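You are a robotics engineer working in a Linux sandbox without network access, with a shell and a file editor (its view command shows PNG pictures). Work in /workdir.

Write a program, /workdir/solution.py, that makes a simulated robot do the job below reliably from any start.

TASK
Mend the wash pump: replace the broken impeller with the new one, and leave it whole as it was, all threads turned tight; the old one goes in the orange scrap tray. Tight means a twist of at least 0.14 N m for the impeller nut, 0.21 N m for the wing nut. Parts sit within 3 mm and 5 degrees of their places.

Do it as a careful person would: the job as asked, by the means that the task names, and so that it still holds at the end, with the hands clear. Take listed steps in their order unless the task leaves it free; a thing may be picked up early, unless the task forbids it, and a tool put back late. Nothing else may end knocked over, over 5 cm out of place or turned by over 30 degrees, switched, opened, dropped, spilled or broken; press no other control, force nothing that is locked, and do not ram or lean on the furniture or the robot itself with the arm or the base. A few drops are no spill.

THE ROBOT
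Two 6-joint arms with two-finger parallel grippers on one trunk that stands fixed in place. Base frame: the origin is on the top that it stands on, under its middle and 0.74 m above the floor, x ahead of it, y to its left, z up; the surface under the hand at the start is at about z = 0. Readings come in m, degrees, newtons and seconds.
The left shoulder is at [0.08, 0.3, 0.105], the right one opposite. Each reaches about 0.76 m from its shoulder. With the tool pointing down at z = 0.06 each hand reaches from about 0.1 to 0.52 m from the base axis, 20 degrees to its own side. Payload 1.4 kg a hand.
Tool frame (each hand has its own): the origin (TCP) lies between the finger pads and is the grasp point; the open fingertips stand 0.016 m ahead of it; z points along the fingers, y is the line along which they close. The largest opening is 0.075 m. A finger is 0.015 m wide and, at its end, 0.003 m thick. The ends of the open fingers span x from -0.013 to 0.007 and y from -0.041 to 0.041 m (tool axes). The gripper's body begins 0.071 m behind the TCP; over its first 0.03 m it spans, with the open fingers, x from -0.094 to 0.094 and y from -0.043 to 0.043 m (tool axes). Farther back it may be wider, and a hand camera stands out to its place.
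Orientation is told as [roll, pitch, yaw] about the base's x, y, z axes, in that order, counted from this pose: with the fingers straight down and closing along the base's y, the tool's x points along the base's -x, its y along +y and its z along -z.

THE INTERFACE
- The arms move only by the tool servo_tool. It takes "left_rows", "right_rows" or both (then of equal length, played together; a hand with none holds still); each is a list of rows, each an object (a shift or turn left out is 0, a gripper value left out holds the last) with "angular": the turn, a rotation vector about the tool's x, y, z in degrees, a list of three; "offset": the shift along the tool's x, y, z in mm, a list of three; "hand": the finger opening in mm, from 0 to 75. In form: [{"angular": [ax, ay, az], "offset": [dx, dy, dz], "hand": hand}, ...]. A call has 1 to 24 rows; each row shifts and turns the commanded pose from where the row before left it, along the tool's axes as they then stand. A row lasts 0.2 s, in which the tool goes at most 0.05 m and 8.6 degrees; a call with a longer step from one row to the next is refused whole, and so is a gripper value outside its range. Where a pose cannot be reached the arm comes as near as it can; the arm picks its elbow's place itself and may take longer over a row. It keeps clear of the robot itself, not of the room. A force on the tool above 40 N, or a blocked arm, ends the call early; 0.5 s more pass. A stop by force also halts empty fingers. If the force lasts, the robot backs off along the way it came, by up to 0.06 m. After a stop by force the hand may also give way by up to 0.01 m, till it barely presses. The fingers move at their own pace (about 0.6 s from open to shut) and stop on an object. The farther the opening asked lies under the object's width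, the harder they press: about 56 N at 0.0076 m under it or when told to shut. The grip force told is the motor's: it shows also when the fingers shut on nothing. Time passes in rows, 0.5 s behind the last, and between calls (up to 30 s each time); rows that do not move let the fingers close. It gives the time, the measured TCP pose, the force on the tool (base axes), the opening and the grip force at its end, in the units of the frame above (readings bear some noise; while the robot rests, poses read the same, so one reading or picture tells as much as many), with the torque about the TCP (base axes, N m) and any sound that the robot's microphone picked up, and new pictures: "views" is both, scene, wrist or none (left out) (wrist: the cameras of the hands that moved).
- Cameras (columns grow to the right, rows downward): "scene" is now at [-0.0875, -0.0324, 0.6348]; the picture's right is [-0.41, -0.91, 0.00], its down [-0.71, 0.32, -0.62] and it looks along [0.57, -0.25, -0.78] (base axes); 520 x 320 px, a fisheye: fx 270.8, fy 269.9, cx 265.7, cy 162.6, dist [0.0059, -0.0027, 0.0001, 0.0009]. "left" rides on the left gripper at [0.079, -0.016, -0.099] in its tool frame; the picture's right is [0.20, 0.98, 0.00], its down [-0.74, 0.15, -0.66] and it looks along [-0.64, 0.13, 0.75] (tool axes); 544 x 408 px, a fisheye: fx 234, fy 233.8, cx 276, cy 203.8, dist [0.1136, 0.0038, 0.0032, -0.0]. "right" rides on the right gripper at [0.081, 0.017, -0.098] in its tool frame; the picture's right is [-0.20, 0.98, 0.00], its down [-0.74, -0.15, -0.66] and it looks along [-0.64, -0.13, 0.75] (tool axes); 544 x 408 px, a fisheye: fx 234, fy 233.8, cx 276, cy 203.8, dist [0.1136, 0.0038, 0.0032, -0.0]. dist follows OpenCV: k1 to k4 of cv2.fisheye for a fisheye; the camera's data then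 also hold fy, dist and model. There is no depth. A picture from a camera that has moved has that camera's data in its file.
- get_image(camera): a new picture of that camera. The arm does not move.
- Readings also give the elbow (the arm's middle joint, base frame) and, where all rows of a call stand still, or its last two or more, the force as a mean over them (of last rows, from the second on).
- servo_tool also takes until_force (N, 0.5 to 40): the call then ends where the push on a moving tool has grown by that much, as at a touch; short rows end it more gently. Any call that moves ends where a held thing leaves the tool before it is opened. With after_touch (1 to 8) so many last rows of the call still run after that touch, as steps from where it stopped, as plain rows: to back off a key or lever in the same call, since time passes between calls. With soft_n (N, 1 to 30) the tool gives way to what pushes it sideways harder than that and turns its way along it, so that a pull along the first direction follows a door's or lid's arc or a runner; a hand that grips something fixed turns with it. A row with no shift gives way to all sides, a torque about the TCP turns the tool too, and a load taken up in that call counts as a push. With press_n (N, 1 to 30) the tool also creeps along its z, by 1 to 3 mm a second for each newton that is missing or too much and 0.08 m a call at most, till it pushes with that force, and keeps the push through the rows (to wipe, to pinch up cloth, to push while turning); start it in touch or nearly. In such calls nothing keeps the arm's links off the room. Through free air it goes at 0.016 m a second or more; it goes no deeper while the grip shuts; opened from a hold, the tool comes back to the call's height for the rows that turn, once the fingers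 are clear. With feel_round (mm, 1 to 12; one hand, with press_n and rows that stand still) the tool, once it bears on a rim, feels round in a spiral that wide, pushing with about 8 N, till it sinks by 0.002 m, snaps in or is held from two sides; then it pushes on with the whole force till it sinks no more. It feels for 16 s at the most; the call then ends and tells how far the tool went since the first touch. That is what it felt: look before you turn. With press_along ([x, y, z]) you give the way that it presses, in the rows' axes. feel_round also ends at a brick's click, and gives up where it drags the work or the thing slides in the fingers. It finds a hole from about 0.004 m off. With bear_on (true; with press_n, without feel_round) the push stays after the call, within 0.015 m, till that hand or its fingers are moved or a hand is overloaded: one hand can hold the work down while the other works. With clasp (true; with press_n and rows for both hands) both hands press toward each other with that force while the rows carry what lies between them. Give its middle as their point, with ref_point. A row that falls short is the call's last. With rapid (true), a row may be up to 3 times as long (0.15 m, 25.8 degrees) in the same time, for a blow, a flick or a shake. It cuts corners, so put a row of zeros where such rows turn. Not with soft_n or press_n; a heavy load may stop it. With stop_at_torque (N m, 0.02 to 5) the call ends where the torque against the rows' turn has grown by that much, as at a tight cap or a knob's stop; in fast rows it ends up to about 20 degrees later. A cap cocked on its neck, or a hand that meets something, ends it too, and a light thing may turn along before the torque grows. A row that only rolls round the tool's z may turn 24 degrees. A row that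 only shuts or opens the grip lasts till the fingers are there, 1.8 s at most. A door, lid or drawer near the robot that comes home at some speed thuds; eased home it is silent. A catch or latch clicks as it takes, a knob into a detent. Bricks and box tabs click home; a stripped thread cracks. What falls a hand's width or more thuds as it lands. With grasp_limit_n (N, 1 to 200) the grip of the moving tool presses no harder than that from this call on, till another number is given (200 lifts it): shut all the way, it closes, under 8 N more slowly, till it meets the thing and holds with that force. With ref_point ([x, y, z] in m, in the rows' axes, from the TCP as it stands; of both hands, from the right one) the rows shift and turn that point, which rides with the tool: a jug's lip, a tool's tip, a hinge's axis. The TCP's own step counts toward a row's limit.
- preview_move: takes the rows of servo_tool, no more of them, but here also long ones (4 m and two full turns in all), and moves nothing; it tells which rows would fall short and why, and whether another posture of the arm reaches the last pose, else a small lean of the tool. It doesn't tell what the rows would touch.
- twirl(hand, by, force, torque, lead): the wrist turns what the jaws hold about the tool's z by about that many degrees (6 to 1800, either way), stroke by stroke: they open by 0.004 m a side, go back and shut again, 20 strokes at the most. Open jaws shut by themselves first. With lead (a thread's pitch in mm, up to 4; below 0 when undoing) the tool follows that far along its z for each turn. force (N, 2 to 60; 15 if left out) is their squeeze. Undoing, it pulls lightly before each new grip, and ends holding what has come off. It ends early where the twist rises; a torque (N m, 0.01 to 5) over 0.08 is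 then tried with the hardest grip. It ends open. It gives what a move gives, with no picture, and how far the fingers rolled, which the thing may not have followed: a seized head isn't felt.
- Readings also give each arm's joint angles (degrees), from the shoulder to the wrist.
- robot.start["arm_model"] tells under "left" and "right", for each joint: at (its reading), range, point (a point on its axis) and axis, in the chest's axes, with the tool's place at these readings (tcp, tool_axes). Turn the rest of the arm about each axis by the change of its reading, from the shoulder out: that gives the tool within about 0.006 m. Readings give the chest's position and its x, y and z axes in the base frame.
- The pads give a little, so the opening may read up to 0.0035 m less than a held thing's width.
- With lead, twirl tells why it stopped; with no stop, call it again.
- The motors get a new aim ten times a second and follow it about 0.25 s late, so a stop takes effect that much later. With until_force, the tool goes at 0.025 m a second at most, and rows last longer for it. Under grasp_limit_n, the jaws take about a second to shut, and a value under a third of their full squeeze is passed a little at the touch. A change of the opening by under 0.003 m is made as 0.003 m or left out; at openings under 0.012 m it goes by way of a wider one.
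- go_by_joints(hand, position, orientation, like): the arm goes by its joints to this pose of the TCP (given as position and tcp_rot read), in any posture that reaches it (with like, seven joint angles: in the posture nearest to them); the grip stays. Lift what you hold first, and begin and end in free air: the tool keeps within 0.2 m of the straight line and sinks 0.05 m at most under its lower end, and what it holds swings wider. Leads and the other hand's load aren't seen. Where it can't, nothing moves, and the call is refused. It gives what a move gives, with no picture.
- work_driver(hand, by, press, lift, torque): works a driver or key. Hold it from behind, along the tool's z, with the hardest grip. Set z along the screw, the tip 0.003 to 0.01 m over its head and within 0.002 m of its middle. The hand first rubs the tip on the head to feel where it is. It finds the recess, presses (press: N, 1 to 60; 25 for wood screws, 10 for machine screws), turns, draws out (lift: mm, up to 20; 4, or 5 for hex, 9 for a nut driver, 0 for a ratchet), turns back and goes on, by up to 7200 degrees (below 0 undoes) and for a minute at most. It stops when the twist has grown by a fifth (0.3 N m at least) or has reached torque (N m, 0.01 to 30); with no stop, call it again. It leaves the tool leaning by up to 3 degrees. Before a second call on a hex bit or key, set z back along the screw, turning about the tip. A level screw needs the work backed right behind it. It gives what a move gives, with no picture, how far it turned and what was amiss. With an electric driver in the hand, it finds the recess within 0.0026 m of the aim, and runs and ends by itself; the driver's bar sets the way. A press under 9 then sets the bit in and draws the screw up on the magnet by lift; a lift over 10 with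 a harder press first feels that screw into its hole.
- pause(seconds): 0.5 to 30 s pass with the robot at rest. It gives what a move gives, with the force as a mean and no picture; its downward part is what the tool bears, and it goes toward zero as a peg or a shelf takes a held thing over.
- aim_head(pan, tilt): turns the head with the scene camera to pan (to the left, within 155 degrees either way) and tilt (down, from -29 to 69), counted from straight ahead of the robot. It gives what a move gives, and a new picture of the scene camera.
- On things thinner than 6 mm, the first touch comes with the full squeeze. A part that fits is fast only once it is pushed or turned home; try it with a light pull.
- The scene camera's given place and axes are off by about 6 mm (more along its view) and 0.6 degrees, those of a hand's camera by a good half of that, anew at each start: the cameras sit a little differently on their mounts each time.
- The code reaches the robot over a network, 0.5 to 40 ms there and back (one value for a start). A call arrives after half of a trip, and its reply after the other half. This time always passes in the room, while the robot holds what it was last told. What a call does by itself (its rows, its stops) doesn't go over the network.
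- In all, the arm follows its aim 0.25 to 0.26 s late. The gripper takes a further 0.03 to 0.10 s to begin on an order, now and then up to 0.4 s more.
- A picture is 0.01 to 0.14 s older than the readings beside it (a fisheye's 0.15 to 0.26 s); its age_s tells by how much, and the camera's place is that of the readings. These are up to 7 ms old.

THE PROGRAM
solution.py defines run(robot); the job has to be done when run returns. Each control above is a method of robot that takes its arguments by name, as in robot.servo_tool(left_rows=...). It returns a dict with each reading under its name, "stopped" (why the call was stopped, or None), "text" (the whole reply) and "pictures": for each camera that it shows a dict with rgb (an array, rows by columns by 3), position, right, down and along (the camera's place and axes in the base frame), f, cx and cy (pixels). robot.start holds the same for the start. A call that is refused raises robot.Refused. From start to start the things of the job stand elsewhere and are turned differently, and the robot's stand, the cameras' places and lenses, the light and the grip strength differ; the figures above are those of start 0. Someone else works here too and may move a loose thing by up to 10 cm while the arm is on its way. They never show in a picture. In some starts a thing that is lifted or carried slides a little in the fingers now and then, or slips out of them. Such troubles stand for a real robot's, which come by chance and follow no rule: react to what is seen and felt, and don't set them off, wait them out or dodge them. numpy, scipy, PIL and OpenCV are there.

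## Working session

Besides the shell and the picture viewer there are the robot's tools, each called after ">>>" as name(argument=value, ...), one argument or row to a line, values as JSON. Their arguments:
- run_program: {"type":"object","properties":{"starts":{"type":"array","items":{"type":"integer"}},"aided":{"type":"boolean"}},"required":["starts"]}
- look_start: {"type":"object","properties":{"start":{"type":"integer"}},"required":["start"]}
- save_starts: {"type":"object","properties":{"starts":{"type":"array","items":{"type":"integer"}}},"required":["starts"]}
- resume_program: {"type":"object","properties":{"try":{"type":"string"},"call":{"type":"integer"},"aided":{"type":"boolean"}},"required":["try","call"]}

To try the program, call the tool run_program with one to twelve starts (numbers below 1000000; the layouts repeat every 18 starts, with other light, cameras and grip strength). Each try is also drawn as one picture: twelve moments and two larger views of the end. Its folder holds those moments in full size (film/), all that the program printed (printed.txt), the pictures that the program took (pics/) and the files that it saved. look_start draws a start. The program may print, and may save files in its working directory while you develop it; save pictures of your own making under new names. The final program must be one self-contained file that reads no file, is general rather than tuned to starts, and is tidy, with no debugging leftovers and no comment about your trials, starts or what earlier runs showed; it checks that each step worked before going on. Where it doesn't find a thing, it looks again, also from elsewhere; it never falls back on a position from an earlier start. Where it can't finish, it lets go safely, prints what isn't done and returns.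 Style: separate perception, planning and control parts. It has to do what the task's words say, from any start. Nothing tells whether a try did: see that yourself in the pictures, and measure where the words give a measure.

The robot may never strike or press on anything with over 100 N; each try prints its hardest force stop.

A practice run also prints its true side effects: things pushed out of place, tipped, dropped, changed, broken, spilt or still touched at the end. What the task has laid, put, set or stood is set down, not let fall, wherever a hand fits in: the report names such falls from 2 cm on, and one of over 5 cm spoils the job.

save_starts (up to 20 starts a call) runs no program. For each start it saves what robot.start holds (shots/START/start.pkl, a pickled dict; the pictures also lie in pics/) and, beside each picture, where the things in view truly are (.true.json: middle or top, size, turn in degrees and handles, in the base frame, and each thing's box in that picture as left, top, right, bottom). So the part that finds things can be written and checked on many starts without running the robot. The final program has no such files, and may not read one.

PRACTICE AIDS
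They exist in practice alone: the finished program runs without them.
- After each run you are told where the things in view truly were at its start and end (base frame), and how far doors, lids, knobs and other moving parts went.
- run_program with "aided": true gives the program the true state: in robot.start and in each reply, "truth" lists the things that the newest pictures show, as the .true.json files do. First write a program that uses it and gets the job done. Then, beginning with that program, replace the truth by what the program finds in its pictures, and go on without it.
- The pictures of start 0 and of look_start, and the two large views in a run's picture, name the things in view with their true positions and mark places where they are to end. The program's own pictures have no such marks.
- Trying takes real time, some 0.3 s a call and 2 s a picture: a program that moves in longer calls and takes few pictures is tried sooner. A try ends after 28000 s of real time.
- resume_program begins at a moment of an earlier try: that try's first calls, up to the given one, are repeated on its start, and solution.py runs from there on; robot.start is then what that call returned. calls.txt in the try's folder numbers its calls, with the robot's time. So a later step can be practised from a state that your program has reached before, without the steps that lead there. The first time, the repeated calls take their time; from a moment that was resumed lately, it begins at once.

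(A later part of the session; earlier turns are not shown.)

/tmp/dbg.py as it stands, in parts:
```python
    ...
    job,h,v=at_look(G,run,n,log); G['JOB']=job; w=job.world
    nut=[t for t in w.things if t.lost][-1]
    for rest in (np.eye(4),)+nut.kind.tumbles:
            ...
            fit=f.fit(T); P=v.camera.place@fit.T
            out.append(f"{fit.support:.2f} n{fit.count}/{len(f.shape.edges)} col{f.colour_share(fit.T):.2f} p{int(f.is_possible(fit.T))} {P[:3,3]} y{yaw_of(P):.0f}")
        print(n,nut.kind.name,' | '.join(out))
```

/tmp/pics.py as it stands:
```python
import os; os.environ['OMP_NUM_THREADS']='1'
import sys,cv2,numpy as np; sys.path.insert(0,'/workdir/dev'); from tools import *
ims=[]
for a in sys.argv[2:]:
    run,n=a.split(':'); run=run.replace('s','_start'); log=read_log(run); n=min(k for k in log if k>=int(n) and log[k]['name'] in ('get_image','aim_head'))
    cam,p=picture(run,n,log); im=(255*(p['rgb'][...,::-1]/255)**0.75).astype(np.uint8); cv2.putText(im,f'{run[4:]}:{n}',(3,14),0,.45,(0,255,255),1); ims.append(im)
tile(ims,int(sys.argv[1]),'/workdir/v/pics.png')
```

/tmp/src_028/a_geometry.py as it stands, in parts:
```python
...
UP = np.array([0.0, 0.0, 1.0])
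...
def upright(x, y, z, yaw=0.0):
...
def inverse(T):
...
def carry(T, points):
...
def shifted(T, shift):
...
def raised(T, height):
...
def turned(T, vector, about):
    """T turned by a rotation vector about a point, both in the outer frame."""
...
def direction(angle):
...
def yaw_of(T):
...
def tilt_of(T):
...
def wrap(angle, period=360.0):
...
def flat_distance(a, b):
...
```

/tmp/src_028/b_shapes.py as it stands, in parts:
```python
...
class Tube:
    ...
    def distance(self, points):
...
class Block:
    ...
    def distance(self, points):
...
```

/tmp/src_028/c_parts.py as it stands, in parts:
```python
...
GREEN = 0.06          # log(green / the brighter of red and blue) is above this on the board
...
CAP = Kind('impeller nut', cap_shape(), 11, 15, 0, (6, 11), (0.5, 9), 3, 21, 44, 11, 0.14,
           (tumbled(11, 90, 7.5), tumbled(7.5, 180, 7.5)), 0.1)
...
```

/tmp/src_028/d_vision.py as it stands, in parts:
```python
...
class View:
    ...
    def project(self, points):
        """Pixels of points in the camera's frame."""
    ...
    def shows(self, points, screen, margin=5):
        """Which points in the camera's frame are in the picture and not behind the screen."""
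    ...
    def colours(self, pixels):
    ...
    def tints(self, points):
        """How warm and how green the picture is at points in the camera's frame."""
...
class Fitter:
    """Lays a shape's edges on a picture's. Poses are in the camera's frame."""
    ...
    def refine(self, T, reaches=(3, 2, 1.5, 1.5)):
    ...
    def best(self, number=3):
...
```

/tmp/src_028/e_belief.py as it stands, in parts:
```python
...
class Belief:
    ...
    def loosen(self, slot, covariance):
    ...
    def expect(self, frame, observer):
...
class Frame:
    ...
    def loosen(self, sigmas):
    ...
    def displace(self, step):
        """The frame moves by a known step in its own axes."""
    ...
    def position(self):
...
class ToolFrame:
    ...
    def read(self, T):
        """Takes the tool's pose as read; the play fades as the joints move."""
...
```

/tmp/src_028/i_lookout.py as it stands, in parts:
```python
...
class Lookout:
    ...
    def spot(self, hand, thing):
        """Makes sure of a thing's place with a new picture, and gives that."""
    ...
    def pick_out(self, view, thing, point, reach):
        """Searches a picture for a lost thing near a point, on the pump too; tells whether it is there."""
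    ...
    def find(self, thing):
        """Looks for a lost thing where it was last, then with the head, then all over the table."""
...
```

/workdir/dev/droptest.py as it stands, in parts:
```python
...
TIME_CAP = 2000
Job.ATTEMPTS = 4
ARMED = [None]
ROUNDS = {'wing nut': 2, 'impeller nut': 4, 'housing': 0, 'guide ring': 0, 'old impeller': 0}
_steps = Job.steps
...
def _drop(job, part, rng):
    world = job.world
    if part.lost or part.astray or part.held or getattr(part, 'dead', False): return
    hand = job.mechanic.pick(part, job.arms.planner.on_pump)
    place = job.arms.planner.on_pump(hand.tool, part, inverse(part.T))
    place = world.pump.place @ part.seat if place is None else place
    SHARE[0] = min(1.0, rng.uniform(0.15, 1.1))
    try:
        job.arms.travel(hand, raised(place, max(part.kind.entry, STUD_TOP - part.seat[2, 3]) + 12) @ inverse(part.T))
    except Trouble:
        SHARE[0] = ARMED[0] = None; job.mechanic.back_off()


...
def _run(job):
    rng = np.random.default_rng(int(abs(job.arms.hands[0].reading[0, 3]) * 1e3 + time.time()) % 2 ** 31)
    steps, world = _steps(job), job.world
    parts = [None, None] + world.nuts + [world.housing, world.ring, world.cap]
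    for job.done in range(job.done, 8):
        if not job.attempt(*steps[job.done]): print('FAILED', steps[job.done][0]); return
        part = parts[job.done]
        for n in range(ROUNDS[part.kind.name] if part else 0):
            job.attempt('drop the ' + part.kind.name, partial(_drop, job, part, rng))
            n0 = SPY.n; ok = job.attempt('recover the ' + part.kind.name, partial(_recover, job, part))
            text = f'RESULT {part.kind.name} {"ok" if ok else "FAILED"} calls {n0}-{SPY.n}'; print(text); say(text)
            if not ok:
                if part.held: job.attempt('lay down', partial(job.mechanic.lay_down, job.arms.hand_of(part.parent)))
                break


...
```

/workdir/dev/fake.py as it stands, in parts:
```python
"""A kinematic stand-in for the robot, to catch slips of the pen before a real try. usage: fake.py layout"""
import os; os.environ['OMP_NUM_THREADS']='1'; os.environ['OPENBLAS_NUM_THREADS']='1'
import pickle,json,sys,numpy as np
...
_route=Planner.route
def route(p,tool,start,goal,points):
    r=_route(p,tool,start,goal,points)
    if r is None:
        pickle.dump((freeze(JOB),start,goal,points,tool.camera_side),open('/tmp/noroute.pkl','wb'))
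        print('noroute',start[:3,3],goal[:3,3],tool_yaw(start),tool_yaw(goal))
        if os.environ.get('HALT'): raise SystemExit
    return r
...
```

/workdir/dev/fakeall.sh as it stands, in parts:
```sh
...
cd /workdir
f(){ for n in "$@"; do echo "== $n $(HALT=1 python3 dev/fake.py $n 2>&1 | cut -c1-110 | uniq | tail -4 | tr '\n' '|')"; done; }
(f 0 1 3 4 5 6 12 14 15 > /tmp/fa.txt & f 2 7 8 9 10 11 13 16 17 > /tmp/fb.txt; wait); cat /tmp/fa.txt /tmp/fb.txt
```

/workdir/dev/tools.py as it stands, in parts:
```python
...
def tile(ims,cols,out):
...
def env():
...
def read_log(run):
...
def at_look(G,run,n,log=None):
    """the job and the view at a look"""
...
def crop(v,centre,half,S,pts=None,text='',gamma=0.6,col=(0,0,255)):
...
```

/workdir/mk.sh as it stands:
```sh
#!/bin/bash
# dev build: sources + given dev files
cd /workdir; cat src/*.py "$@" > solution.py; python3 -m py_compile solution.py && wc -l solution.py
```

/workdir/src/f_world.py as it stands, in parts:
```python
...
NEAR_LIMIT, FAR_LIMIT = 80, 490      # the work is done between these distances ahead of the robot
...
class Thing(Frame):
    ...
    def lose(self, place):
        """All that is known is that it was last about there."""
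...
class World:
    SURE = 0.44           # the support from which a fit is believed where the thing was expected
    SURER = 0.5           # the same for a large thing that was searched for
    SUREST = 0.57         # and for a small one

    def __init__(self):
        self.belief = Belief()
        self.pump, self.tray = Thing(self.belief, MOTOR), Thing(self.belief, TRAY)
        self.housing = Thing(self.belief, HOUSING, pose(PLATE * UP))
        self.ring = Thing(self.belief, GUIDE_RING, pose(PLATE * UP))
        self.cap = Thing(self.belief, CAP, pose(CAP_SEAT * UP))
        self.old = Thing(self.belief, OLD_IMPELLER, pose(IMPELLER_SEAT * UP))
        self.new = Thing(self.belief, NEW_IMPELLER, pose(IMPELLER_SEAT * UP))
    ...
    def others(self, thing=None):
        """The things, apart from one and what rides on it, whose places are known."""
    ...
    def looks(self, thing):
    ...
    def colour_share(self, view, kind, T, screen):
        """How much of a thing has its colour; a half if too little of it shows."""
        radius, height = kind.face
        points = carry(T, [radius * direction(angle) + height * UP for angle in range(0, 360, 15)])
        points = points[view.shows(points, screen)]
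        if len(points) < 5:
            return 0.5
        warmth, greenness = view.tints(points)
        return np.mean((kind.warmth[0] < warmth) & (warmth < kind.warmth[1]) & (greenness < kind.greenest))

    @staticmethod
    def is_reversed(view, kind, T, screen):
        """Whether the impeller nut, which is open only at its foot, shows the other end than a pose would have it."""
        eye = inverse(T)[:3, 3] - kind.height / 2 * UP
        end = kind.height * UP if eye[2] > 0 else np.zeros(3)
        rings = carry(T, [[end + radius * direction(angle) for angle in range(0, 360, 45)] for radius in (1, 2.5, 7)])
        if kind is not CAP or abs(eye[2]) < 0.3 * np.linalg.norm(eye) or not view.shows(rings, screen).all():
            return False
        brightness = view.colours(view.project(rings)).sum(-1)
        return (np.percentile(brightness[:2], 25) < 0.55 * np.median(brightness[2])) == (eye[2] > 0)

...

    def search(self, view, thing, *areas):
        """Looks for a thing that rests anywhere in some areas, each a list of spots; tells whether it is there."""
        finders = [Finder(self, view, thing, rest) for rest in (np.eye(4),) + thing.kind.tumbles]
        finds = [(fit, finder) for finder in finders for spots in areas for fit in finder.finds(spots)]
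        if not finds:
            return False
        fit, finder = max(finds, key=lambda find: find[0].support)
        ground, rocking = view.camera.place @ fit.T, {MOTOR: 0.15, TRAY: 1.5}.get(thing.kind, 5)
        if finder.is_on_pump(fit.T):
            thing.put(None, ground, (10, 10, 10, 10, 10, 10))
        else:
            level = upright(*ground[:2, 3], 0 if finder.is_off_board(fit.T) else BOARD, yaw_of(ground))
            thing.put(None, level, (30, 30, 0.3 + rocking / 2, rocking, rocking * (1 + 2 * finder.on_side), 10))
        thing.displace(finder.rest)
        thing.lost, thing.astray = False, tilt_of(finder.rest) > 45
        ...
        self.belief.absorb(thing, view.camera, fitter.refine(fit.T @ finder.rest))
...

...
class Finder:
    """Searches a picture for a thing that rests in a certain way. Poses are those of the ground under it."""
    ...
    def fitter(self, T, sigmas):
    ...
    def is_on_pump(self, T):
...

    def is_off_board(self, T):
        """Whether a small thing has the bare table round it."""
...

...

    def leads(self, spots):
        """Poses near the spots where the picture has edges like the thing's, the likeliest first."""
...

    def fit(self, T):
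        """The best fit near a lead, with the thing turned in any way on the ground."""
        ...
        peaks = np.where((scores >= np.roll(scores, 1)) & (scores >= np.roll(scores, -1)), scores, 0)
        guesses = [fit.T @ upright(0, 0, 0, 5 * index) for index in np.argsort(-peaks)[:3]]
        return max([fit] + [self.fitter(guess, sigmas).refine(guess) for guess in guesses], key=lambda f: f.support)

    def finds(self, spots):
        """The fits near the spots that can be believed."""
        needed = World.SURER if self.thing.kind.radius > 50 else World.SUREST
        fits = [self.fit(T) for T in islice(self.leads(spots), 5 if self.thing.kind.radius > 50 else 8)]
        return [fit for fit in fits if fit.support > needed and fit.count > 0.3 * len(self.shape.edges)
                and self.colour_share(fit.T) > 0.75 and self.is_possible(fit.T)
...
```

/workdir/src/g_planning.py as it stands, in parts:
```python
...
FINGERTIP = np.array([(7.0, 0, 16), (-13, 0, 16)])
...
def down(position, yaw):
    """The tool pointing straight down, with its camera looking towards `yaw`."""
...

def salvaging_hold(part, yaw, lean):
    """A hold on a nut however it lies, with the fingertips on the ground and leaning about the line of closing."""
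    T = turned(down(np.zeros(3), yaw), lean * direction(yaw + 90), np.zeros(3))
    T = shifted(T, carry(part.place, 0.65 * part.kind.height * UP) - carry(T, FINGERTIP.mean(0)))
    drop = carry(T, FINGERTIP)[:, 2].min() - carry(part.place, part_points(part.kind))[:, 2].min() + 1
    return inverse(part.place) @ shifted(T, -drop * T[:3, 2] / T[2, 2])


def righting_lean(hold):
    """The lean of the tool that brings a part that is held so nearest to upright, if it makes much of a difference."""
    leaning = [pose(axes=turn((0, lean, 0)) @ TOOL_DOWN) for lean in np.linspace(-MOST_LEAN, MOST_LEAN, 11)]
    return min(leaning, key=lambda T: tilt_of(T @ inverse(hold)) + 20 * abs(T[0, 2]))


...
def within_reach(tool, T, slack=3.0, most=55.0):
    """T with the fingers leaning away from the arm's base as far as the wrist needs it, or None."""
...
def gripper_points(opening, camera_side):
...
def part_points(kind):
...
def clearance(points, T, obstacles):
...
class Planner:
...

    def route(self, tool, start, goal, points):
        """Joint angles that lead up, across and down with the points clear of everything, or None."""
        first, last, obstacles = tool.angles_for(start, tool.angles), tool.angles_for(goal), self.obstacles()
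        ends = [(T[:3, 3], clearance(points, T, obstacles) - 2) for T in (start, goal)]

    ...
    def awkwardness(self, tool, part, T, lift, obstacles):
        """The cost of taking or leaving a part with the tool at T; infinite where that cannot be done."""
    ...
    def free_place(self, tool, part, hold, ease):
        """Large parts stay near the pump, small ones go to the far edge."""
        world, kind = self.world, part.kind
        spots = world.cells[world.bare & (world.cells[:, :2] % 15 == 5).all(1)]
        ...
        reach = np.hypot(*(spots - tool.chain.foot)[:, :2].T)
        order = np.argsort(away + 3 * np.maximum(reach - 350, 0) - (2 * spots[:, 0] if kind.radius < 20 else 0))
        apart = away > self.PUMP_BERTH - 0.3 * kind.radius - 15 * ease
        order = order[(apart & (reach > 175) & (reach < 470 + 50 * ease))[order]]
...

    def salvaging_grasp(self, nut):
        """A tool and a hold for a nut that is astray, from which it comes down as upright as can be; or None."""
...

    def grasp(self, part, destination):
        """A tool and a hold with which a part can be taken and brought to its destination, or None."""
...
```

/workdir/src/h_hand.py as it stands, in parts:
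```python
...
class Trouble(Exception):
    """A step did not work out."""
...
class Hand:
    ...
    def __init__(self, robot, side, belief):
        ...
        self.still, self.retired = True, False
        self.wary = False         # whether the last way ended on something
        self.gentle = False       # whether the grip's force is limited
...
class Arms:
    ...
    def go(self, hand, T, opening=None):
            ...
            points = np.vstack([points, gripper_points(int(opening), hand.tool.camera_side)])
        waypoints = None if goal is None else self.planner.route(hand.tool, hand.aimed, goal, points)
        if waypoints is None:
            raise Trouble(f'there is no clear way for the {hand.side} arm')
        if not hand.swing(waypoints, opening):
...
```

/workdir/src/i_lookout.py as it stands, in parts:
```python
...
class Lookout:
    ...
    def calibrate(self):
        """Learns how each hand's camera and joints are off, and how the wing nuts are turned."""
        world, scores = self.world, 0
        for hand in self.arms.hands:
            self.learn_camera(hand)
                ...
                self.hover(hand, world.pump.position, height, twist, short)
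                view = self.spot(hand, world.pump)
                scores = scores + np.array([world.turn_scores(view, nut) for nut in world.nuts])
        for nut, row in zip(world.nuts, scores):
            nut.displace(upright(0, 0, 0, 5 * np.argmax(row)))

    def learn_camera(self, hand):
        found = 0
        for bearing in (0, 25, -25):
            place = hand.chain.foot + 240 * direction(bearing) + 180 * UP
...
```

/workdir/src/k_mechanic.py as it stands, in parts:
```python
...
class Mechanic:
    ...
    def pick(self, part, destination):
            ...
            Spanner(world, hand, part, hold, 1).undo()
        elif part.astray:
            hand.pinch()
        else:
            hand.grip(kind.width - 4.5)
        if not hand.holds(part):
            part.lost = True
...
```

```bash
cd /workdir; cat > /tmp/e3.py <<'EOF'
import sys,re; sys.path.insert(0,'/tmp'); from ed import sub
F='src/f_world.py'
sub(F,'''    SURE = 0.44           # the support from which a fit is believed where the thing was expected
    SURER = 0.5           # the same for a large thing that was searched for
    SUREST = 0.57         # and for a small one
''','''    SURE = 0.44           # the support from which a fit is believed where the thing was expected, or lies by itself
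    SURER = 0.5           # the same for a large thing that was searched for
    SUREST = 0.57         # and for a small one among other edges
    LIKE_TURNS = (0, 122, -122)      # the pump looks much the same after these
''')
sub(F,'''    def search(self, view, thing, *areas):''','''    def like_turn_supports(self, view):
        """How well the picture agrees with each of the turns in which the pump looks much the same."""
        T, covariance = self.belief.expect(self.pump, view.camera)
        shape, screen = self.looks(self.pump), self.screen(view, self.pump)
        guesses = [T @ upright(0, 0, 0, yaw) for yaw in self.LIKE_TURNS]
        return np.array([Fitter(view, shape, screen, T, covariance + self.pump.mishap).best().support for T in guesses])

    def search(self, view, thing, *areas):''')
sub(F,"fit, finder = max(finds, key=lambda find: find[0].support)","fit, finder = max(finds, key=lambda find: find[1].merit(find[0]))")
s=open(F).read()
a=s.index('    def is_off_board'); b=s.index('    def leads(')
s=s[:a]+'''    def green_round(self, T):
        """The shares of the ground round a thing that are seen to be the board, and seen not to be."""
        around = carry(T, [(self.thing.kind.radius + 10) * direction(angle) for angle in range(0, 360, 15)])
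        shown, green = self.view.shows(around, self.screen), self.view.tints(around)[1] > GREEN
        return np.mean(shown & green), np.mean(shown & ~green)

    def is_off_board(self, T):
        return self.thing.kind.radius < 50 and self.green_round(T)[1] > 0.6

    def is_other_part(self, T):
        """Whether what looks like a nut is a piece of some other part."""
        middle = carry(self.view.camera.place @ T @ self.rest, self.thing.kind.height / 2 * UP)
        return any(flat_distance(middle, other.position) < other.kind.width / 2 + 5
                   and -5 < middle[2] - other.position[2] < other.kind.height + 18
                   for other in self.world.others(self.thing) if other.kind.width)

    def is_possible(self, T):
        """Whether the thing would be in the work space, in nothing else, and enough in sight to be told."""
        kind = self.thing.kind
        middle = carry(T @ self.rest, [kind.height / 2 * UP])
        in_sight = self.view.shows(carry(T, self.shape.edges[:, :3]), self.screen).mean()
        return (NEAR_LIMIT < (self.view.camera.place @ T)[0, 3] < FAR_LIMIT and self.screen.distance(middle)[0] > 3
                and (in_sight > 0.85 and not self.is_other_part(T) if kind.tight else in_sight > 0.5))

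    def surplus(self, fit):
        """How much more support a fit has than it needs to be believed."""
        if self.thing.kind.radius > 50:
            return fit.support - World.SURER
        by_itself = not self.is_on_pump(fit.T) and self.green_round(fit.T)[0] > 0.7
        return fit.support - (World.SURE if by_itself else World.SUREST)

    def merit(self, fit):
        """Of like fits of a large thing, the one that is turned as the thing was is the likelier."""
        turned_by = wrap(yaw_of(self.view.camera.place @ fit.T) - yaw_of(self.thing.place))
        return self.surplus(fit) + 0.04 * (self.thing.kind.period == 360 and abs(turned_by) < 50)

'''+s[b:]
s=s.replace('''        return max([fit] + [self.fitter(guess, sigmas).refine(guess) for guess in guesses], key=lambda f: f.support)
''','''        return max([fit] + [self.fitter(guess, sigmas).refine(guess) for guess in guesses], key=self.merit)
''')
s=s.replace('''        needed = World.SURER if self.thing.kind.radius > 50 else World.SUREST
''','')
s=s.replace("if fit.support > needed and fit.count","if self.surplus(fit) > 0 and fit.count")
open(F,'w').write(s)

L='src/i_lookout.py'
sub(L,'''        """Learns how each hand's camera and joints are off, and how the wing nuts are turned."""
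        world, scores = self.world, 0
''','''        """Learns how each hand's camera and joints are off, and how the pump and its wing nuts are turned."""
        world, supports, scores = self.world, 0, 0
''')
sub(L,'''                view = self.spot(hand, world.pump)
                scores =''','''                view = self.spot(hand, world.pump)
                supports = supports + world.like_turn_supports(view)
                if supports.max() > supports[0] + 0.02:
                    world.pump.displace(upright(0, 0, 0, world.LIKE_TURNS[np.argmax(supports)]))
                    world.pump.loosen((2, 2, 0, 0, 0, 4))
                    supports, scores = np.roll(supports, -np.argmax(supports)), 0
                    view = self.spot(hand, world.pump)
                scores =''')

P='src/g_planning.py'
s=open(P).read()
a=s.index('def salvaging_hold'); b=s.index('def righting_lean')
s=s[:a]+'''def salvaging_hold(part, yaw, lean):
    """A hold on a nut however it lies, with the fingertips on the ground and leaning about the line of closing."""
    T = turned(down(np.zeros(3), yaw), lean * direction(yaw + 90), np.zeros(3))
    points = carry(part.place, part_points(part.kind))
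    across = points @ T[:3, 1]
    touched = (points[across < across.min() + 0.5].mean(0) + points[across > across.max() - 0.5].mean(0)) / 2
    towards_lower_corner = np.array([-8 * T[2, 0], 0, 0])
    T = shifted(T, touched - carry(T, FINGERTIP.mean(0) + towards_lower_corner))
    drop = carry(T, FINGERTIP)[:, 2].min() - points[:, 2].min() + 1
    return inverse(part.place) @ shifted(T, -drop * T[:3, 2] / T[2, 2])


'''+s[b:]
a=s.index('    def salvaging_grasp'); b=s.index('    def grasp(')
s=s[:a]+'''    def has_way_up(self, tool, part, T, obstacles):
        points = gripper_points(int(part.kind.gape), tool.camera_side)
        poses = (within_reach(tool, raised(T, lift)) for lift in range(20, 121, 20))
        return all(each is not None and clearance(points, each, obstacles) > 5 for each in poses)

    def salvaging_grasp(self, nut):
        """A tool and a hold for a nut that is astray, from which it comes down as upright as can be; or None."""
        obstacles, options = self.obstacles(nut), []
        for yaw in yaw_of(nut.place) + np.arange(0, 360, 30):
            for lean in self.LEANS:
                hold = salvaging_hold(nut, yaw, lean)
                tilt = max(tilt_of(righting_lean(hold) @ inverse(hold)), 30)
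                options += [(self.awkwardness(tool, nut, nut.place @ hold, 10, obstacles) + tilt + abs(lean) / 4,
                             tool, hold) for tool in self.tools]
        return next(((tool, hold) for cost, tool, hold in sorted(options, key=lambda option: option[0])
                     if cost < np.inf and self.has_way_up(tool, nut, nut.place @ hold, obstacles)), None)

'''+s[b:]
open(P,'w').write(s)
sub(P,'''    def route(self, tool, start, goal, points):
        """Joint angles that lead up, across and down with the points clear of everything, or None."""
''','''    def route(self, tool, start, goal, points, room_at_ends=MARGIN):
        """Joint angles that lead up, across and down with the points clear of everything, or None."""
''')
sub(P,"ends = [(T[:3, 3], clearance(points, T, obstacles) - 2) for T in (start, goal)]","ends = [(T[:3, 3], min(clearance(points, T, obstacles) - 2, room_at_ends)) for T in (start, goal)]")
sub(P,'''        """Large parts stay near the pump, small ones go to the far edge."""
''','''        """Large parts stay near the pump, nuts go to the far edge; but one that is astray needs room all round."""
''')
sub(P,'''        order = np.argsort(away + 3 * np.maximum(reach - 350, 0) - (2 * spots[:, 0] if kind.radius < 20 else 0))
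''','''        if part.astray:
            order = np.argsort(np.abs(away - 250) + 2 * np.abs(reach - 250))
        else:
            order = np.argsort(away + 3 * np.maximum(reach - 350, 0) - (2 * spots[:, 0] if kind.tight else 0))
''')
H='src/h_hand.py'
sub(H,'''        waypoints = None if goal is None else self.planner.route(hand.tool, hand.aimed, goal, points)
        if waypoints is None:
''','''        if goal is None:
            raise Trouble(f'the {hand.side} arm cannot reach there')
        waypoints = self.planner.route(hand.tool, hand.aimed, goal, points)
        if waypoints is None:
            waypoints = self.planner.route(hand.tool, hand.aimed, goal, points, 2)
            hand.wary = hand.wary or waypoints is not None
        if waypoints is None:
''')
sub(H,"# whether the last way ended on something","# whether the next way is narrow, or the last one ended on something")
sub('dev/fake.py','''def route(p,tool,start,goal,points):
    r=_route(p,tool,start,goal,points)''','''World.like_turn_supports=lambda w,v:np.array([1.,0,0])
def route(p,tool,start,goal,points,*a):
    r=_route(p,tool,start,goal,points,*a)''')
EOF
python3 /tmp/e3.py; awk 'length>120{print FILENAME": "FNR}' src/*.py; cat > /tmp/refind.py <<'EOF'
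import os; os.environ['OMP_NUM_THREADS']='1'
import sys,re; sys.path.insert(0,'dev')
from tools import *
import numpy as np
np.set_printoptions(precision=1,suppress=True,linewidth=200)
G=env(); G['say']=lambda *a:print(*a) if a[0].startswith('   search') else None
globals().update({k:v for k,v in G.items() if not k.startswith('__') and k not in('picture',)})
for a in sys.argv[1:]:
    run,which,calls=a.split(':'); run=run.replace('s','_start'); log=read_log(run)
    for n in map(int,calls.split(',')):
        job,h,v=at_look(G,run,n,log); G['JOB']=job; w=job.world; G['SPY'].n=n
        t=eval('w.'+which); near=not t.lost; t.lose(t.place)
        job.lookout.pick_out(v,t,t.position,0 if near else 180)
EOF
(python3 /tmp/refind.py "029s5:nuts[0]:168,171,177,180,248,300" > /tmp/r1.txt & python3 /tmp/refind.py "029s13:cap:890,893,902,911" "029s4:cap:672,675" > /tmp/r2.txt; wait); cat /tmp/r1.txt /tmp/r2.txt
```

```text
   search@168 wing nut ok TOPPLED [] [0.49, 0.47] [] at [388.2 197.   16.4] yaw -52.1 tilt 93.1 14.1s 
   search@171 wing nut ok TOPPLED [] [0.57] [] at [386.8 197.7  15.8] yaw -48.3 tilt 88.3 14.3s 
   search@177 wing nut ok TOPPLED [] [0.54] [0.54] at [388.4 196.2  16.6] yaw -51.3 tilt 94.4 3.0s 
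   search@180 wing nut ok TOPPLED [] [0.55] [0.44] at [387.6 196.3  17.1] yaw -53.5 tilt 90.5 14.1s 
   search@248 wing nut NO [] [] [] [] [] [] at [216.2  35.8  99.2] yaw -51.9 tilt 88.5 24.9s 
   search@300 wing nut NO [] [] [] at [ 232.1 -125.9   16.3] yaw 35.7 tilt 89.5 16.3s 
   search@890 impeller nut ok TOPPLED [] [] [] [0.61, 0.6] [] [] at [ 263.2 -102.6   84.3] yaw 3.9 tilt 89.3 12.9s 
   search@893 impeller nut NO [] [] [] [] [] [] at [ 263.2 -102.6   84.3] yaw 3.9 tilt 89.3 5.1s 
   search@902 impeller nut ok TOPPLED [] [] [] [0.62] [] [] at [ 263.4 -116.4   89.6] yaw -168.8 tilt 85.6 5.2s 
   search@911 impeller nut ok [] [0.58] [] [] [] [] at [258.5 -83.8 112.3] yaw -168.8 tilt 9.9 5.0s 
   search@672 impeller nut NO [] [] [] at [ 373.9 -198.   133.3] yaw 27.9 tilt 0.2 7.5s 
   search@675 impeller nut NO [] [] [] at [ 373.9 -198.   133.3] yaw 27.9 tilt 0.2 7.5s 
```

```bash
cd /workdir; sed -i 's/nut=\[t for t in w.things if t.lost\]\[-1\]/nut=eval("w."+os.environ["W"]); nut.lose(nut.place)/; s/ p{int(f.is_possible(fit.T))}/ p{int(f.is_possible(fit.T))} rev{int(World.is_reversed(v,nut.kind,fit.T@rest,f.screen))} g{f.green_round(fit.T)[0]:.2f}/' /tmp/dbg.py; W=cap python3 /tmp/dbg.py 029_start4 "(380,-205,8)" 672 675 678 | cut -c1-250; W=cap python3 /tmp/dbg.py 029_start13 "(262,-108,74)" 890 893 899 902 905 911 | cut -c1-250; python3 /tmp/pics.py 3 029s4:672 029s4:675 029s13:890 029s13:893 029s13:905 029s13:911
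```

```text
672 impeller nut 0.67 n91/122 col0.71 p1 rev0 g1.00 [ 380.8  -204.75    3.16] y28
672 impeller nut 0.52 n87/122 col1.00 p1 rev1 g0.83 [ 383.83 -204.86   -6.29] y95 | 0.25 n88/122 col0.00 p1 rev1 g0.71 [ 392.13 -203.47   10.52] y104 | 0.24 n82/122 col0.92 p1 rev0 g0.75 [ 390.4  -208.5    12.07] y-106
672 impeller nut 0.57 n76/122 col0.96 p1 rev1 g0.92 [ 380.76 -204.77    1.6 ] y28
675 impeller nut 
675 impeller nut 
675 impeller nut 
678 impeller nut 0.62 n87/122 col1.00 p1 rev0 g1.00 [ 383.68 -197.85   -1.64] y25
678 impeller nut 0.46 n88/122 col1.00 p1 rev1 g0.88 [ 379.71 -205.08    2.04] y159 | 0.23 n83/122 col1.00 p1 rev0 g0.88 [ 382.02 -194.27    8.32] y-14 | 0.19 n83/122 col1.00 p1 rev0 g0.88 [ 387.61 -195.49    7.35] y-42
678 impeller nut 0.48 n69/122 col1.00 p1 rev1 g1.00 [ 382.73 -198.65    1.26] y29
890 impeller nut 0.47 n76/122 col1.00 p0 rev0 g0.38 [ 266.02 -111.9    68.84] y-150
890 impeller nut 0.58 n89/122 col1.00 p1 rev0 g0.33 [ 264.72 -109.34   71.01] y6 | 0.49 n85/122 col1.00 p1 rev0 g0.00 [257.99 -85.04  74.08] y2 | 0.46 n81/122 col0.96 p0 rev0 g0.00 [275.55 -81.21  69.17] y34
890 impeller nut 0.50 n56/122 col0.50 p0 rev1 g0.38 [ 266.43 -111.99   66.38] y-150
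893 impeller nut 0.46 n91/122 col1.00 p1 rev0 g0.00 [ 261.6  -118.21   85.83] y5
893 impeller nut 0.67 n90/122 col1.00 p1 rev1 g0.00 [ 261.5  -112.12   78.47] y-170 | 0.45 n83/122 col0.88 p1 rev0 g0.00 [276.11 -82.32  75.57] y39 | 0.45 n88/122 col0.17 p1 rev1 g0.00 [ 274.97 -103.41   73.54] y113
893 impeller nut 0.51 n73/122 col1.00 p1 rev1 g0.00 [ 263.51 -109.33   78.71] y3
899 impeller nut 0.61 n72/122 col1.00 p0 rev0 g0.04 [ 267.75 -109.75   68.23] y2 | 0.40 n91/122 col0.67 p1 rev0 g0.08 [ 256.15 -100.3    75.74] y5
899 impeller nut 0.59 n86/122 col1.00 p0 rev0 g0.08 [ 263.38 -107.8    69.36] y-165 | 0.54 n93/122 col1.00 p1 rev0 g0.00 [255.33 -93.15  81.26] y4 | 0.53 n83/122 col0.04 p1 rev0 g0.00 [235.43 -88.72  79.1 ] y154
899 impeller nut 0.42 n53/122 col1.00 p0 rev1 g0.00 [ 266.66 -108.38   68.84] y3
902 impeller nut 0.40 n88/122 col1.00 p1 rev0 g0.21 [ 262.19 -106.26   78.61] y1
902 impeller nut 0.62 n93/122 col1.00 p1 rev0 g0.25 [ 261.43 -108.11   78.68] y-169 | 0.50 n73/122 col0.00 p0 rev0 g0.00 [273.   -78.96  70.2 ] y-152 | 0.36 n80/122 col0.62 p1 rev0 g0.00 [262.68 -92.25  72.25] y36
902 impeller nut 0.40 n54/122 col1.00 p0 rev1 g0.17 [ 262.79 -103.55   68.4 ] y1
905 impeller nut 0.53 n84/122 col1.00 p1 rev0 g0.42 [ 264.49 -112.04   76.2 ] y-167
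905 impeller nut 0.64 n81/122 col1.00 p1 rev0 g0.25 [ 263.4  -109.42   74.11] y-168 | 0.54 n82/122 col0.38 p1 rev0 g0.00 [256.77 -98.03  77.35] y177 | 0.45 n82/122 col0.67 p1 rev0 g0.00 [272.17 -81.19  90.99] y-133
905 impeller nut 0.56 n79/122 col1.00 p0 rev1 g0.38 [ 264.75 -113.65   72.04] y-168
911 impeller nut 0.46 n91/122 col1.00 p0 rev0 g0.00 [ 265.75 -106.61   68.93] y-169
911 impeller nut 0.70 n86/122 col1.00 p1 rev1 g0.00 [ 261.12 -109.21   72.75] y-169 | 0.46 n73/122 col0.92 p1 rev0 g0.00 [276.4  -83.19  73.36] y40 | 0.41 n56/122 col1.00 p0 rev0 g0.00 [270.06 -97.22  65.37] y-32
911 impeller nut 0.43 n81/122 col1.00 p1 rev1 g0.00 [ 263.37 -113.23   75.45] y-169
```

View /workdir/v/pics.png

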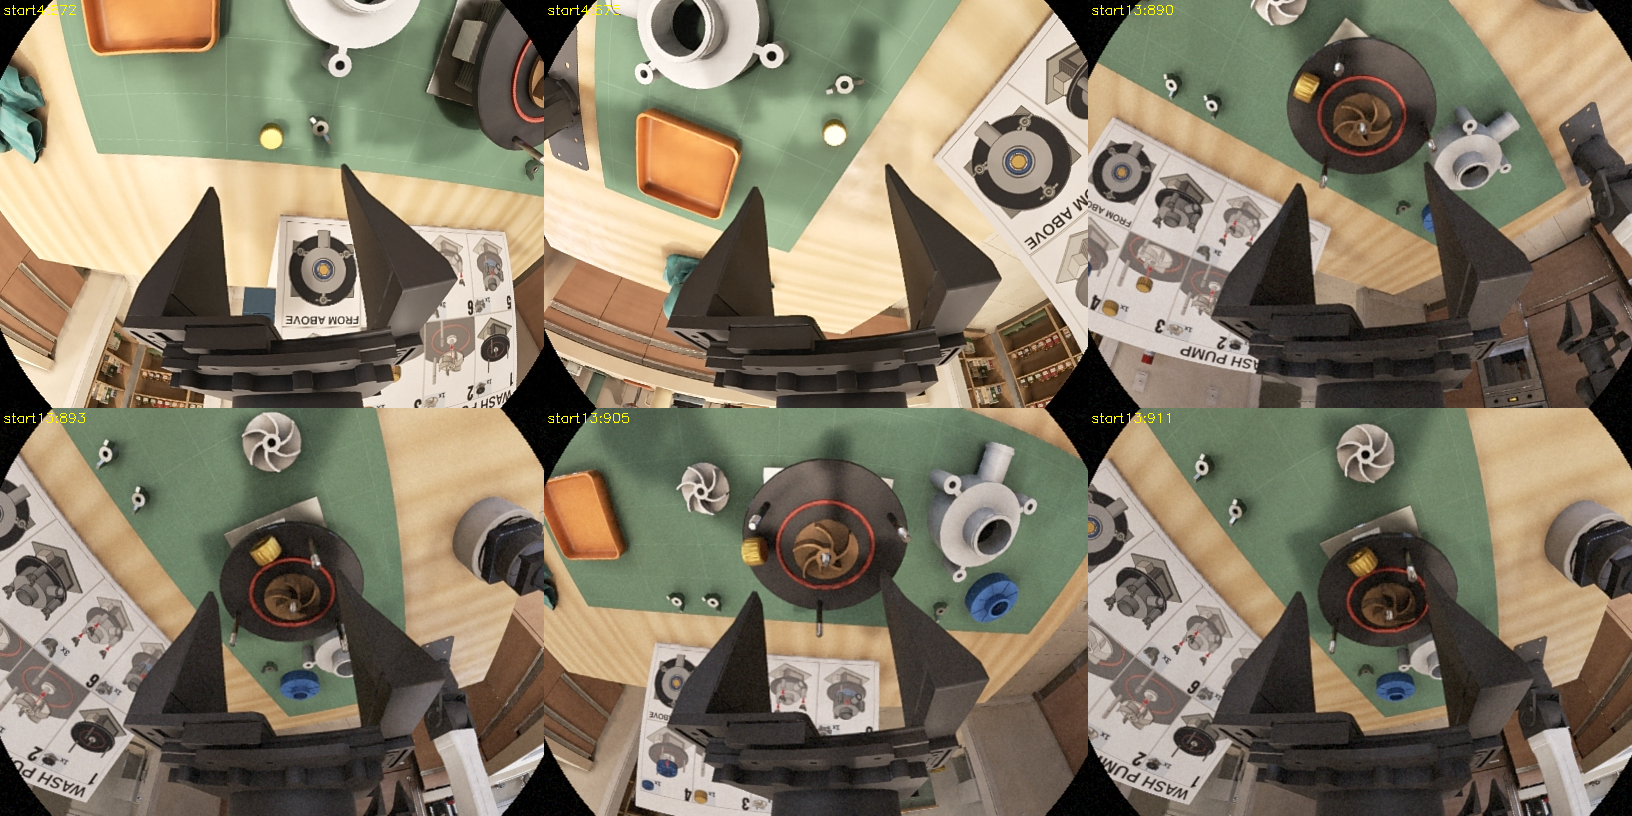

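```bash
cd /workdir; cat > /tmp/h2.py <<'EOF'
import os; os.environ['OMP_NUM_THREADS']='1'
import sys; sys.path.insert(0,'dev')
from tools import *
import numpy as np
np.set_printoptions(precision=1,suppress=True,linewidth=200)
G=env(); G['say']=lambda *a:None
globals().update({k:v for k,v in G.items() if not k.startswith('__') and k not in('picture',)})
ims=[]
for run,P,calls in (('029_start13',upright(262,-108.5,74,-169),(890,893,899,902,905,908,911,917)),('029_start4',upright(317,-82,8,28),(766,769))):
  log=read_log(run)
  for n in calls:
    job,h,v=at_look(G,run,n,log); w=job.world; nut=w.cap; nut.lose(nut.place)
    f=Finder(w,v,nut,CAP.tumbles[0]); line=f'{n}'
    for flip in (0,180):
        T=inverse(v.camera.place)@P@upright(0,0,0,flip)
        fit=f.fitter(T,(4,4,3,3,5,6)).best(); T=fit.T@f.rest
        eye=inverse(T)[:3,3]-7.5*UP; end=15*UP if eye[2]>0 else np.zeros(3)
        rings=carry(T,[[end+r*direction(a) for a in range(0,360,45)] for r in (1,2.5,7)])
        b=v.colours(v.project(rings)).sum(-1)
        line+=f' | sup {fit.support:.2f} cos {eye[2]/np.linalg.norm(eye):.2f} ratio {np.percentile(b[:2],25)/np.median(b[2]):.2f}'
        if not flip: ims.append(crop(v,T[:3,3],24,6,rings[:2].reshape(-1,3),str(n)))
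    print(line)
tile(ims,5,'v/pics.png')
EOF
python3 /tmp/h2.py
```

```text
890 | sup 0.63 cos 0.02 ratio 0.89 | sup 0.58 cos 0.01 ratio 1.34
893 | sup 0.67 cos -0.34 ratio 1.46 | sup 0.51 cos 0.30 ratio 0.91
899 | sup 0.57 cos 0.41 ratio 1.00 | sup 0.52 cos -0.46 ratio 0.79
902 | sup 0.62 cos -0.05 ratio 1.26 | sup 0.58 cos 0.06 ratio 1.27
905 | sup 0.65 cos 0.32 ratio 0.92 | sup 0.58 cos -0.38 ratio 0.90
908 | sup 0.61 cos -0.05 ratio 1.30 | sup 0.61 cos 0.07 ratio 0.92
911 | sup 0.65 cos -0.37 ratio 2.47 | sup 0.59 cos 0.29 ratio 2.03
917 | sup 0.64 cos -0.04 ratio 0.93 | sup 0.60 cos 0.02 ratio 0.88
766 | sup 0.63 cos -0.00 ratio 1.32 | sup 0.62 cos -0.01 ratio 0.92
769 | sup 0.59 cos 0.24 ratio 0.90 | sup 0.50 cos -0.07 ratio 1.01
```

View /workdir/v/pics.png

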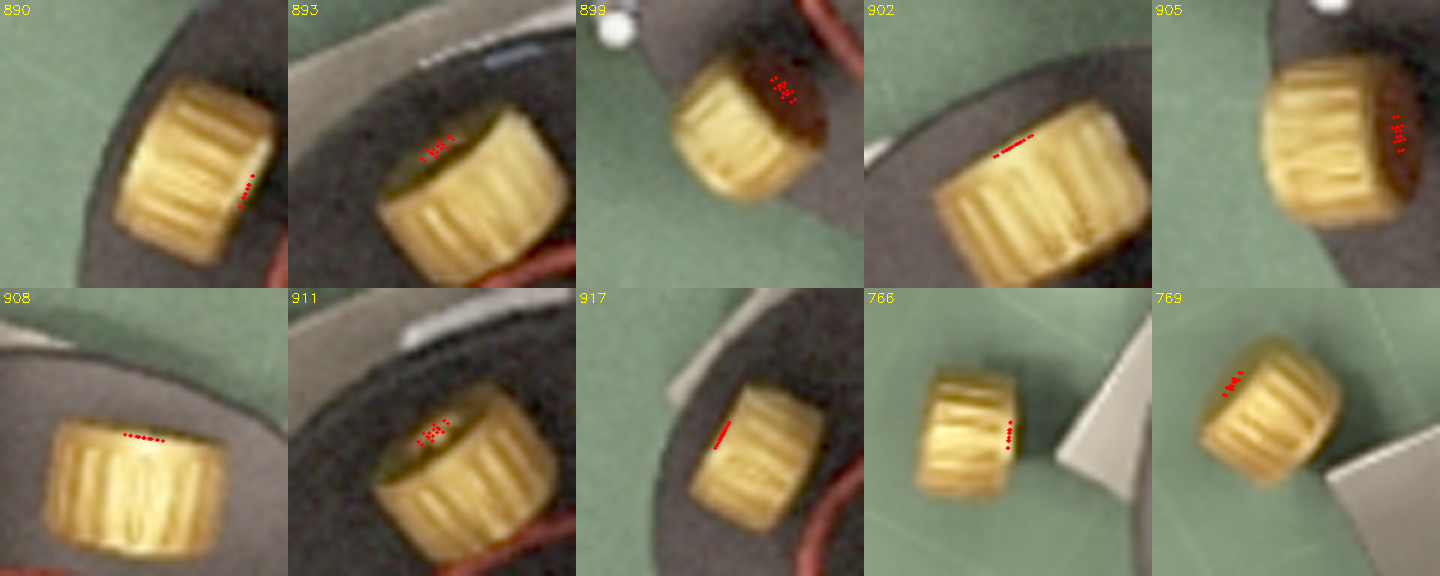

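```bash
cd /workdir; cat > /tmp/e4.py <<'EOF'
import sys,re; sys.path.insert(0,'/tmp'); from ed import sub
F='src/f_world.py'
sub(F,'''        warmth, greenness = view.tints(points)
        return np.mean((kind.warmth[0] < warmth) & (warmth < kind.warmth[1]) & (greenness < kind.greenest))
''','''        warmth, greenness = view.tints(points)
        glaring = (view.colours(view.project(points))[:, 0] > 248) & (kind is CAP)
        return np.mean((kind.warmth[0] < warmth) & (warmth < kind.warmth[1]) & (greenness < kind.greenest) | glaring)
''')
sub(F,'''        """Whether the impeller nut, which is open only at its foot, shows the other end than a pose would have it."""
        eye = inverse(T)[:3, 3] - kind.height / 2 * UP
''','''        """Whether the impeller nut, which is open only at its foot, stands on the other end than a pose has it."""
        eye, is_on_end = inverse(T)[:3, 3] - kind.height / 2 * UP, abs((view.camera.place @ T)[2, 2]) > 0.8
''')
sub(F,"if kind is not CAP or abs(eye[2]) < 0.3 * np.linalg.norm(eye) or not view.shows(rings, screen).all():",
 "if not (kind is CAP and is_on_end and abs(eye[2]) > 0.45 * np.linalg.norm(eye)\n                and view.shows(rings, screen).all()):")
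sub(F,"guesses = [fit.T @ upright(0, 0, 0, 5 * index) for index in np.argsort(-peaks)[:3]]","guesses = [fit.T @ upright(0, 0, 0, yaw) for yaw in np.r_[5 * np.argsort(-peaks)[:3], 180]]")
sub(F,'''        """Whether the thing would be in the work space, in nothing else, and enough in sight to be told."""
        kind = self.thing.kind
''','''        """Whether the thing would rest in the work space, in nothing else, and enough in sight to be told."""
        kind = self.thing.kind
        if kind.tight and self.is_on_pump(T) and self.screen.distance([T[:3, 3]])[0] > 10:
            return False
''')
sub(F,"and self.screen.distance(middle)[0] > 3","and self.screen.distance(middle)[0] > 2")
EOF
python3 /tmp/e4.py; awk 'length>120{print FILENAME": "FNR}' src/*.py;(python3 /tmp/refind.py "029s13:cap:890,893,899,902,905,911" > /tmp/r1.txt & python3 /tmp/refind.py  "029s4:cap:672,675,766,769" "029s0:nuts[0]:325,328" > /tmp/r2.txt; wait); cat /tmp/r1.txt /tmp/r2.txt
```

```text
   search@890 impeller nut ok TOPPLED [] [] [] [0.61] [] [] at [ 263.2 -102.6   84.3] yaw 3.9 tilt 89.3 13.1s 
   search@893 impeller nut ok TOPPLED [] [] [] [0.67] [] [] at [ 263.4 -119.    89.3] yaw -170.3 tilt 90.2 5.4s 
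   search@902 impeller nut NO [] [] [] [] [] [] at [261.1 -50.4  96.7] yaw 0.1 tilt 0.3 5.3s 
   search@905 impeller nut ok TOPPLED [] [] [] [0.65] [] [] at [ 264.7 -116.3   84.8] yaw -167.6 tilt 89.7 5.5s 
   search@911 impeller nut ok TOPPLED [] [] [] [0.7] [] [] at [ 264.6 -116.    83.3] yaw -169.4 tilt 87.4 5.5s 
   search@672 impeller nut ok [0.67] [0.52] [] at [ 380.4 -204.8    4.6] yaw 27.8 tilt 5.0 8.0s 
   search@675 impeller nut ok [0.66] [] [] at [ 380.4 -206.6    4.7] yaw 28.0 tilt 4.5 7.8s 
   search@766 impeller nut ok TOPPLED [] [] [0.62, 0.51] [] [] [] at [314.3 -76.2  19.7] yaw 24.6 tilt 91.4 13.6s 
   search@769 impeller nut ok TOPPLED [0.55] [] [0.62] [] [] [] at [320.7 -87.1  16.9] yaw -158.6 tilt 79.3 6.0s 
   search@325 wing nut ok [] [0.74] [] [] [] [] at [ 293.6 -104.1  110.5] yaw 120.7 tilt 0.3 8.8s 
   search@328 wing nut ok [] [0.74] [] [] [] [] at [ 226.3 -145.5  110.5] yaw 92.1 tilt 0.5 10.7s 
```

```bash
cd /workdir; python3 - <<'EOF'
import sys; sys.path.insert(0,'/tmp'); from ed import sub
D='dev/droptest.py'
sub(D,"ROUNDS = {'wing nut': 2, 'impeller nut': 4, 'housing': 0, 'guide ring': 0, 'old impeller': 0}","ROUNDS = {'wing nut': 1, 'impeller nut': 3, 'housing': 1, 'guide ring': 2, 'old impeller': 0}")
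sub(D,"Job.ATTEMPTS = 4","Job.ATTEMPTS = 3")
sub(D,"        part = parts[job.done]\n","""        part = parts[job.done]
        if job.done == 0:
            wrong = rng.choice([121.5, -123]); world.pump.displace(upright(0, 0, 0, wrong)); print('wrong turn', wrong)
        if job.done == 1: print('pump yaw', round(yaw_of(world.pump.place), 1), 'nuts', [round(yaw_of(n.place)) for n in world.nuts])
""")
sub(D,"rng.uniform(0.15, 1.1)","rng.uniform(0.35, 1.05) if part.kind.tight else rng.uniform(0.1, 0.8)")
EOF
(HALT=1 python3 dev/fake.py 4 2>&1 | tail -3 & HALT=1 python3 dev/fake.py 0 2>&1 | tail -3; wait); ./mk.sh dev/spy.py dev/droptest.py
```

```text
The pump is mended. Tightened to (N m): impeller nut 0.27, wing nut 0.34, wing nut 0.34, wing nut 0.34.
t 1251 calls 745 cpu 22
The pump is mended. Tightened to (N m): impeller nut 0.27, wing nut 0.34, wing nut 0.34, wing nut 0.34.
t 1293 calls 760 cpu 25
2633 solution.py
```

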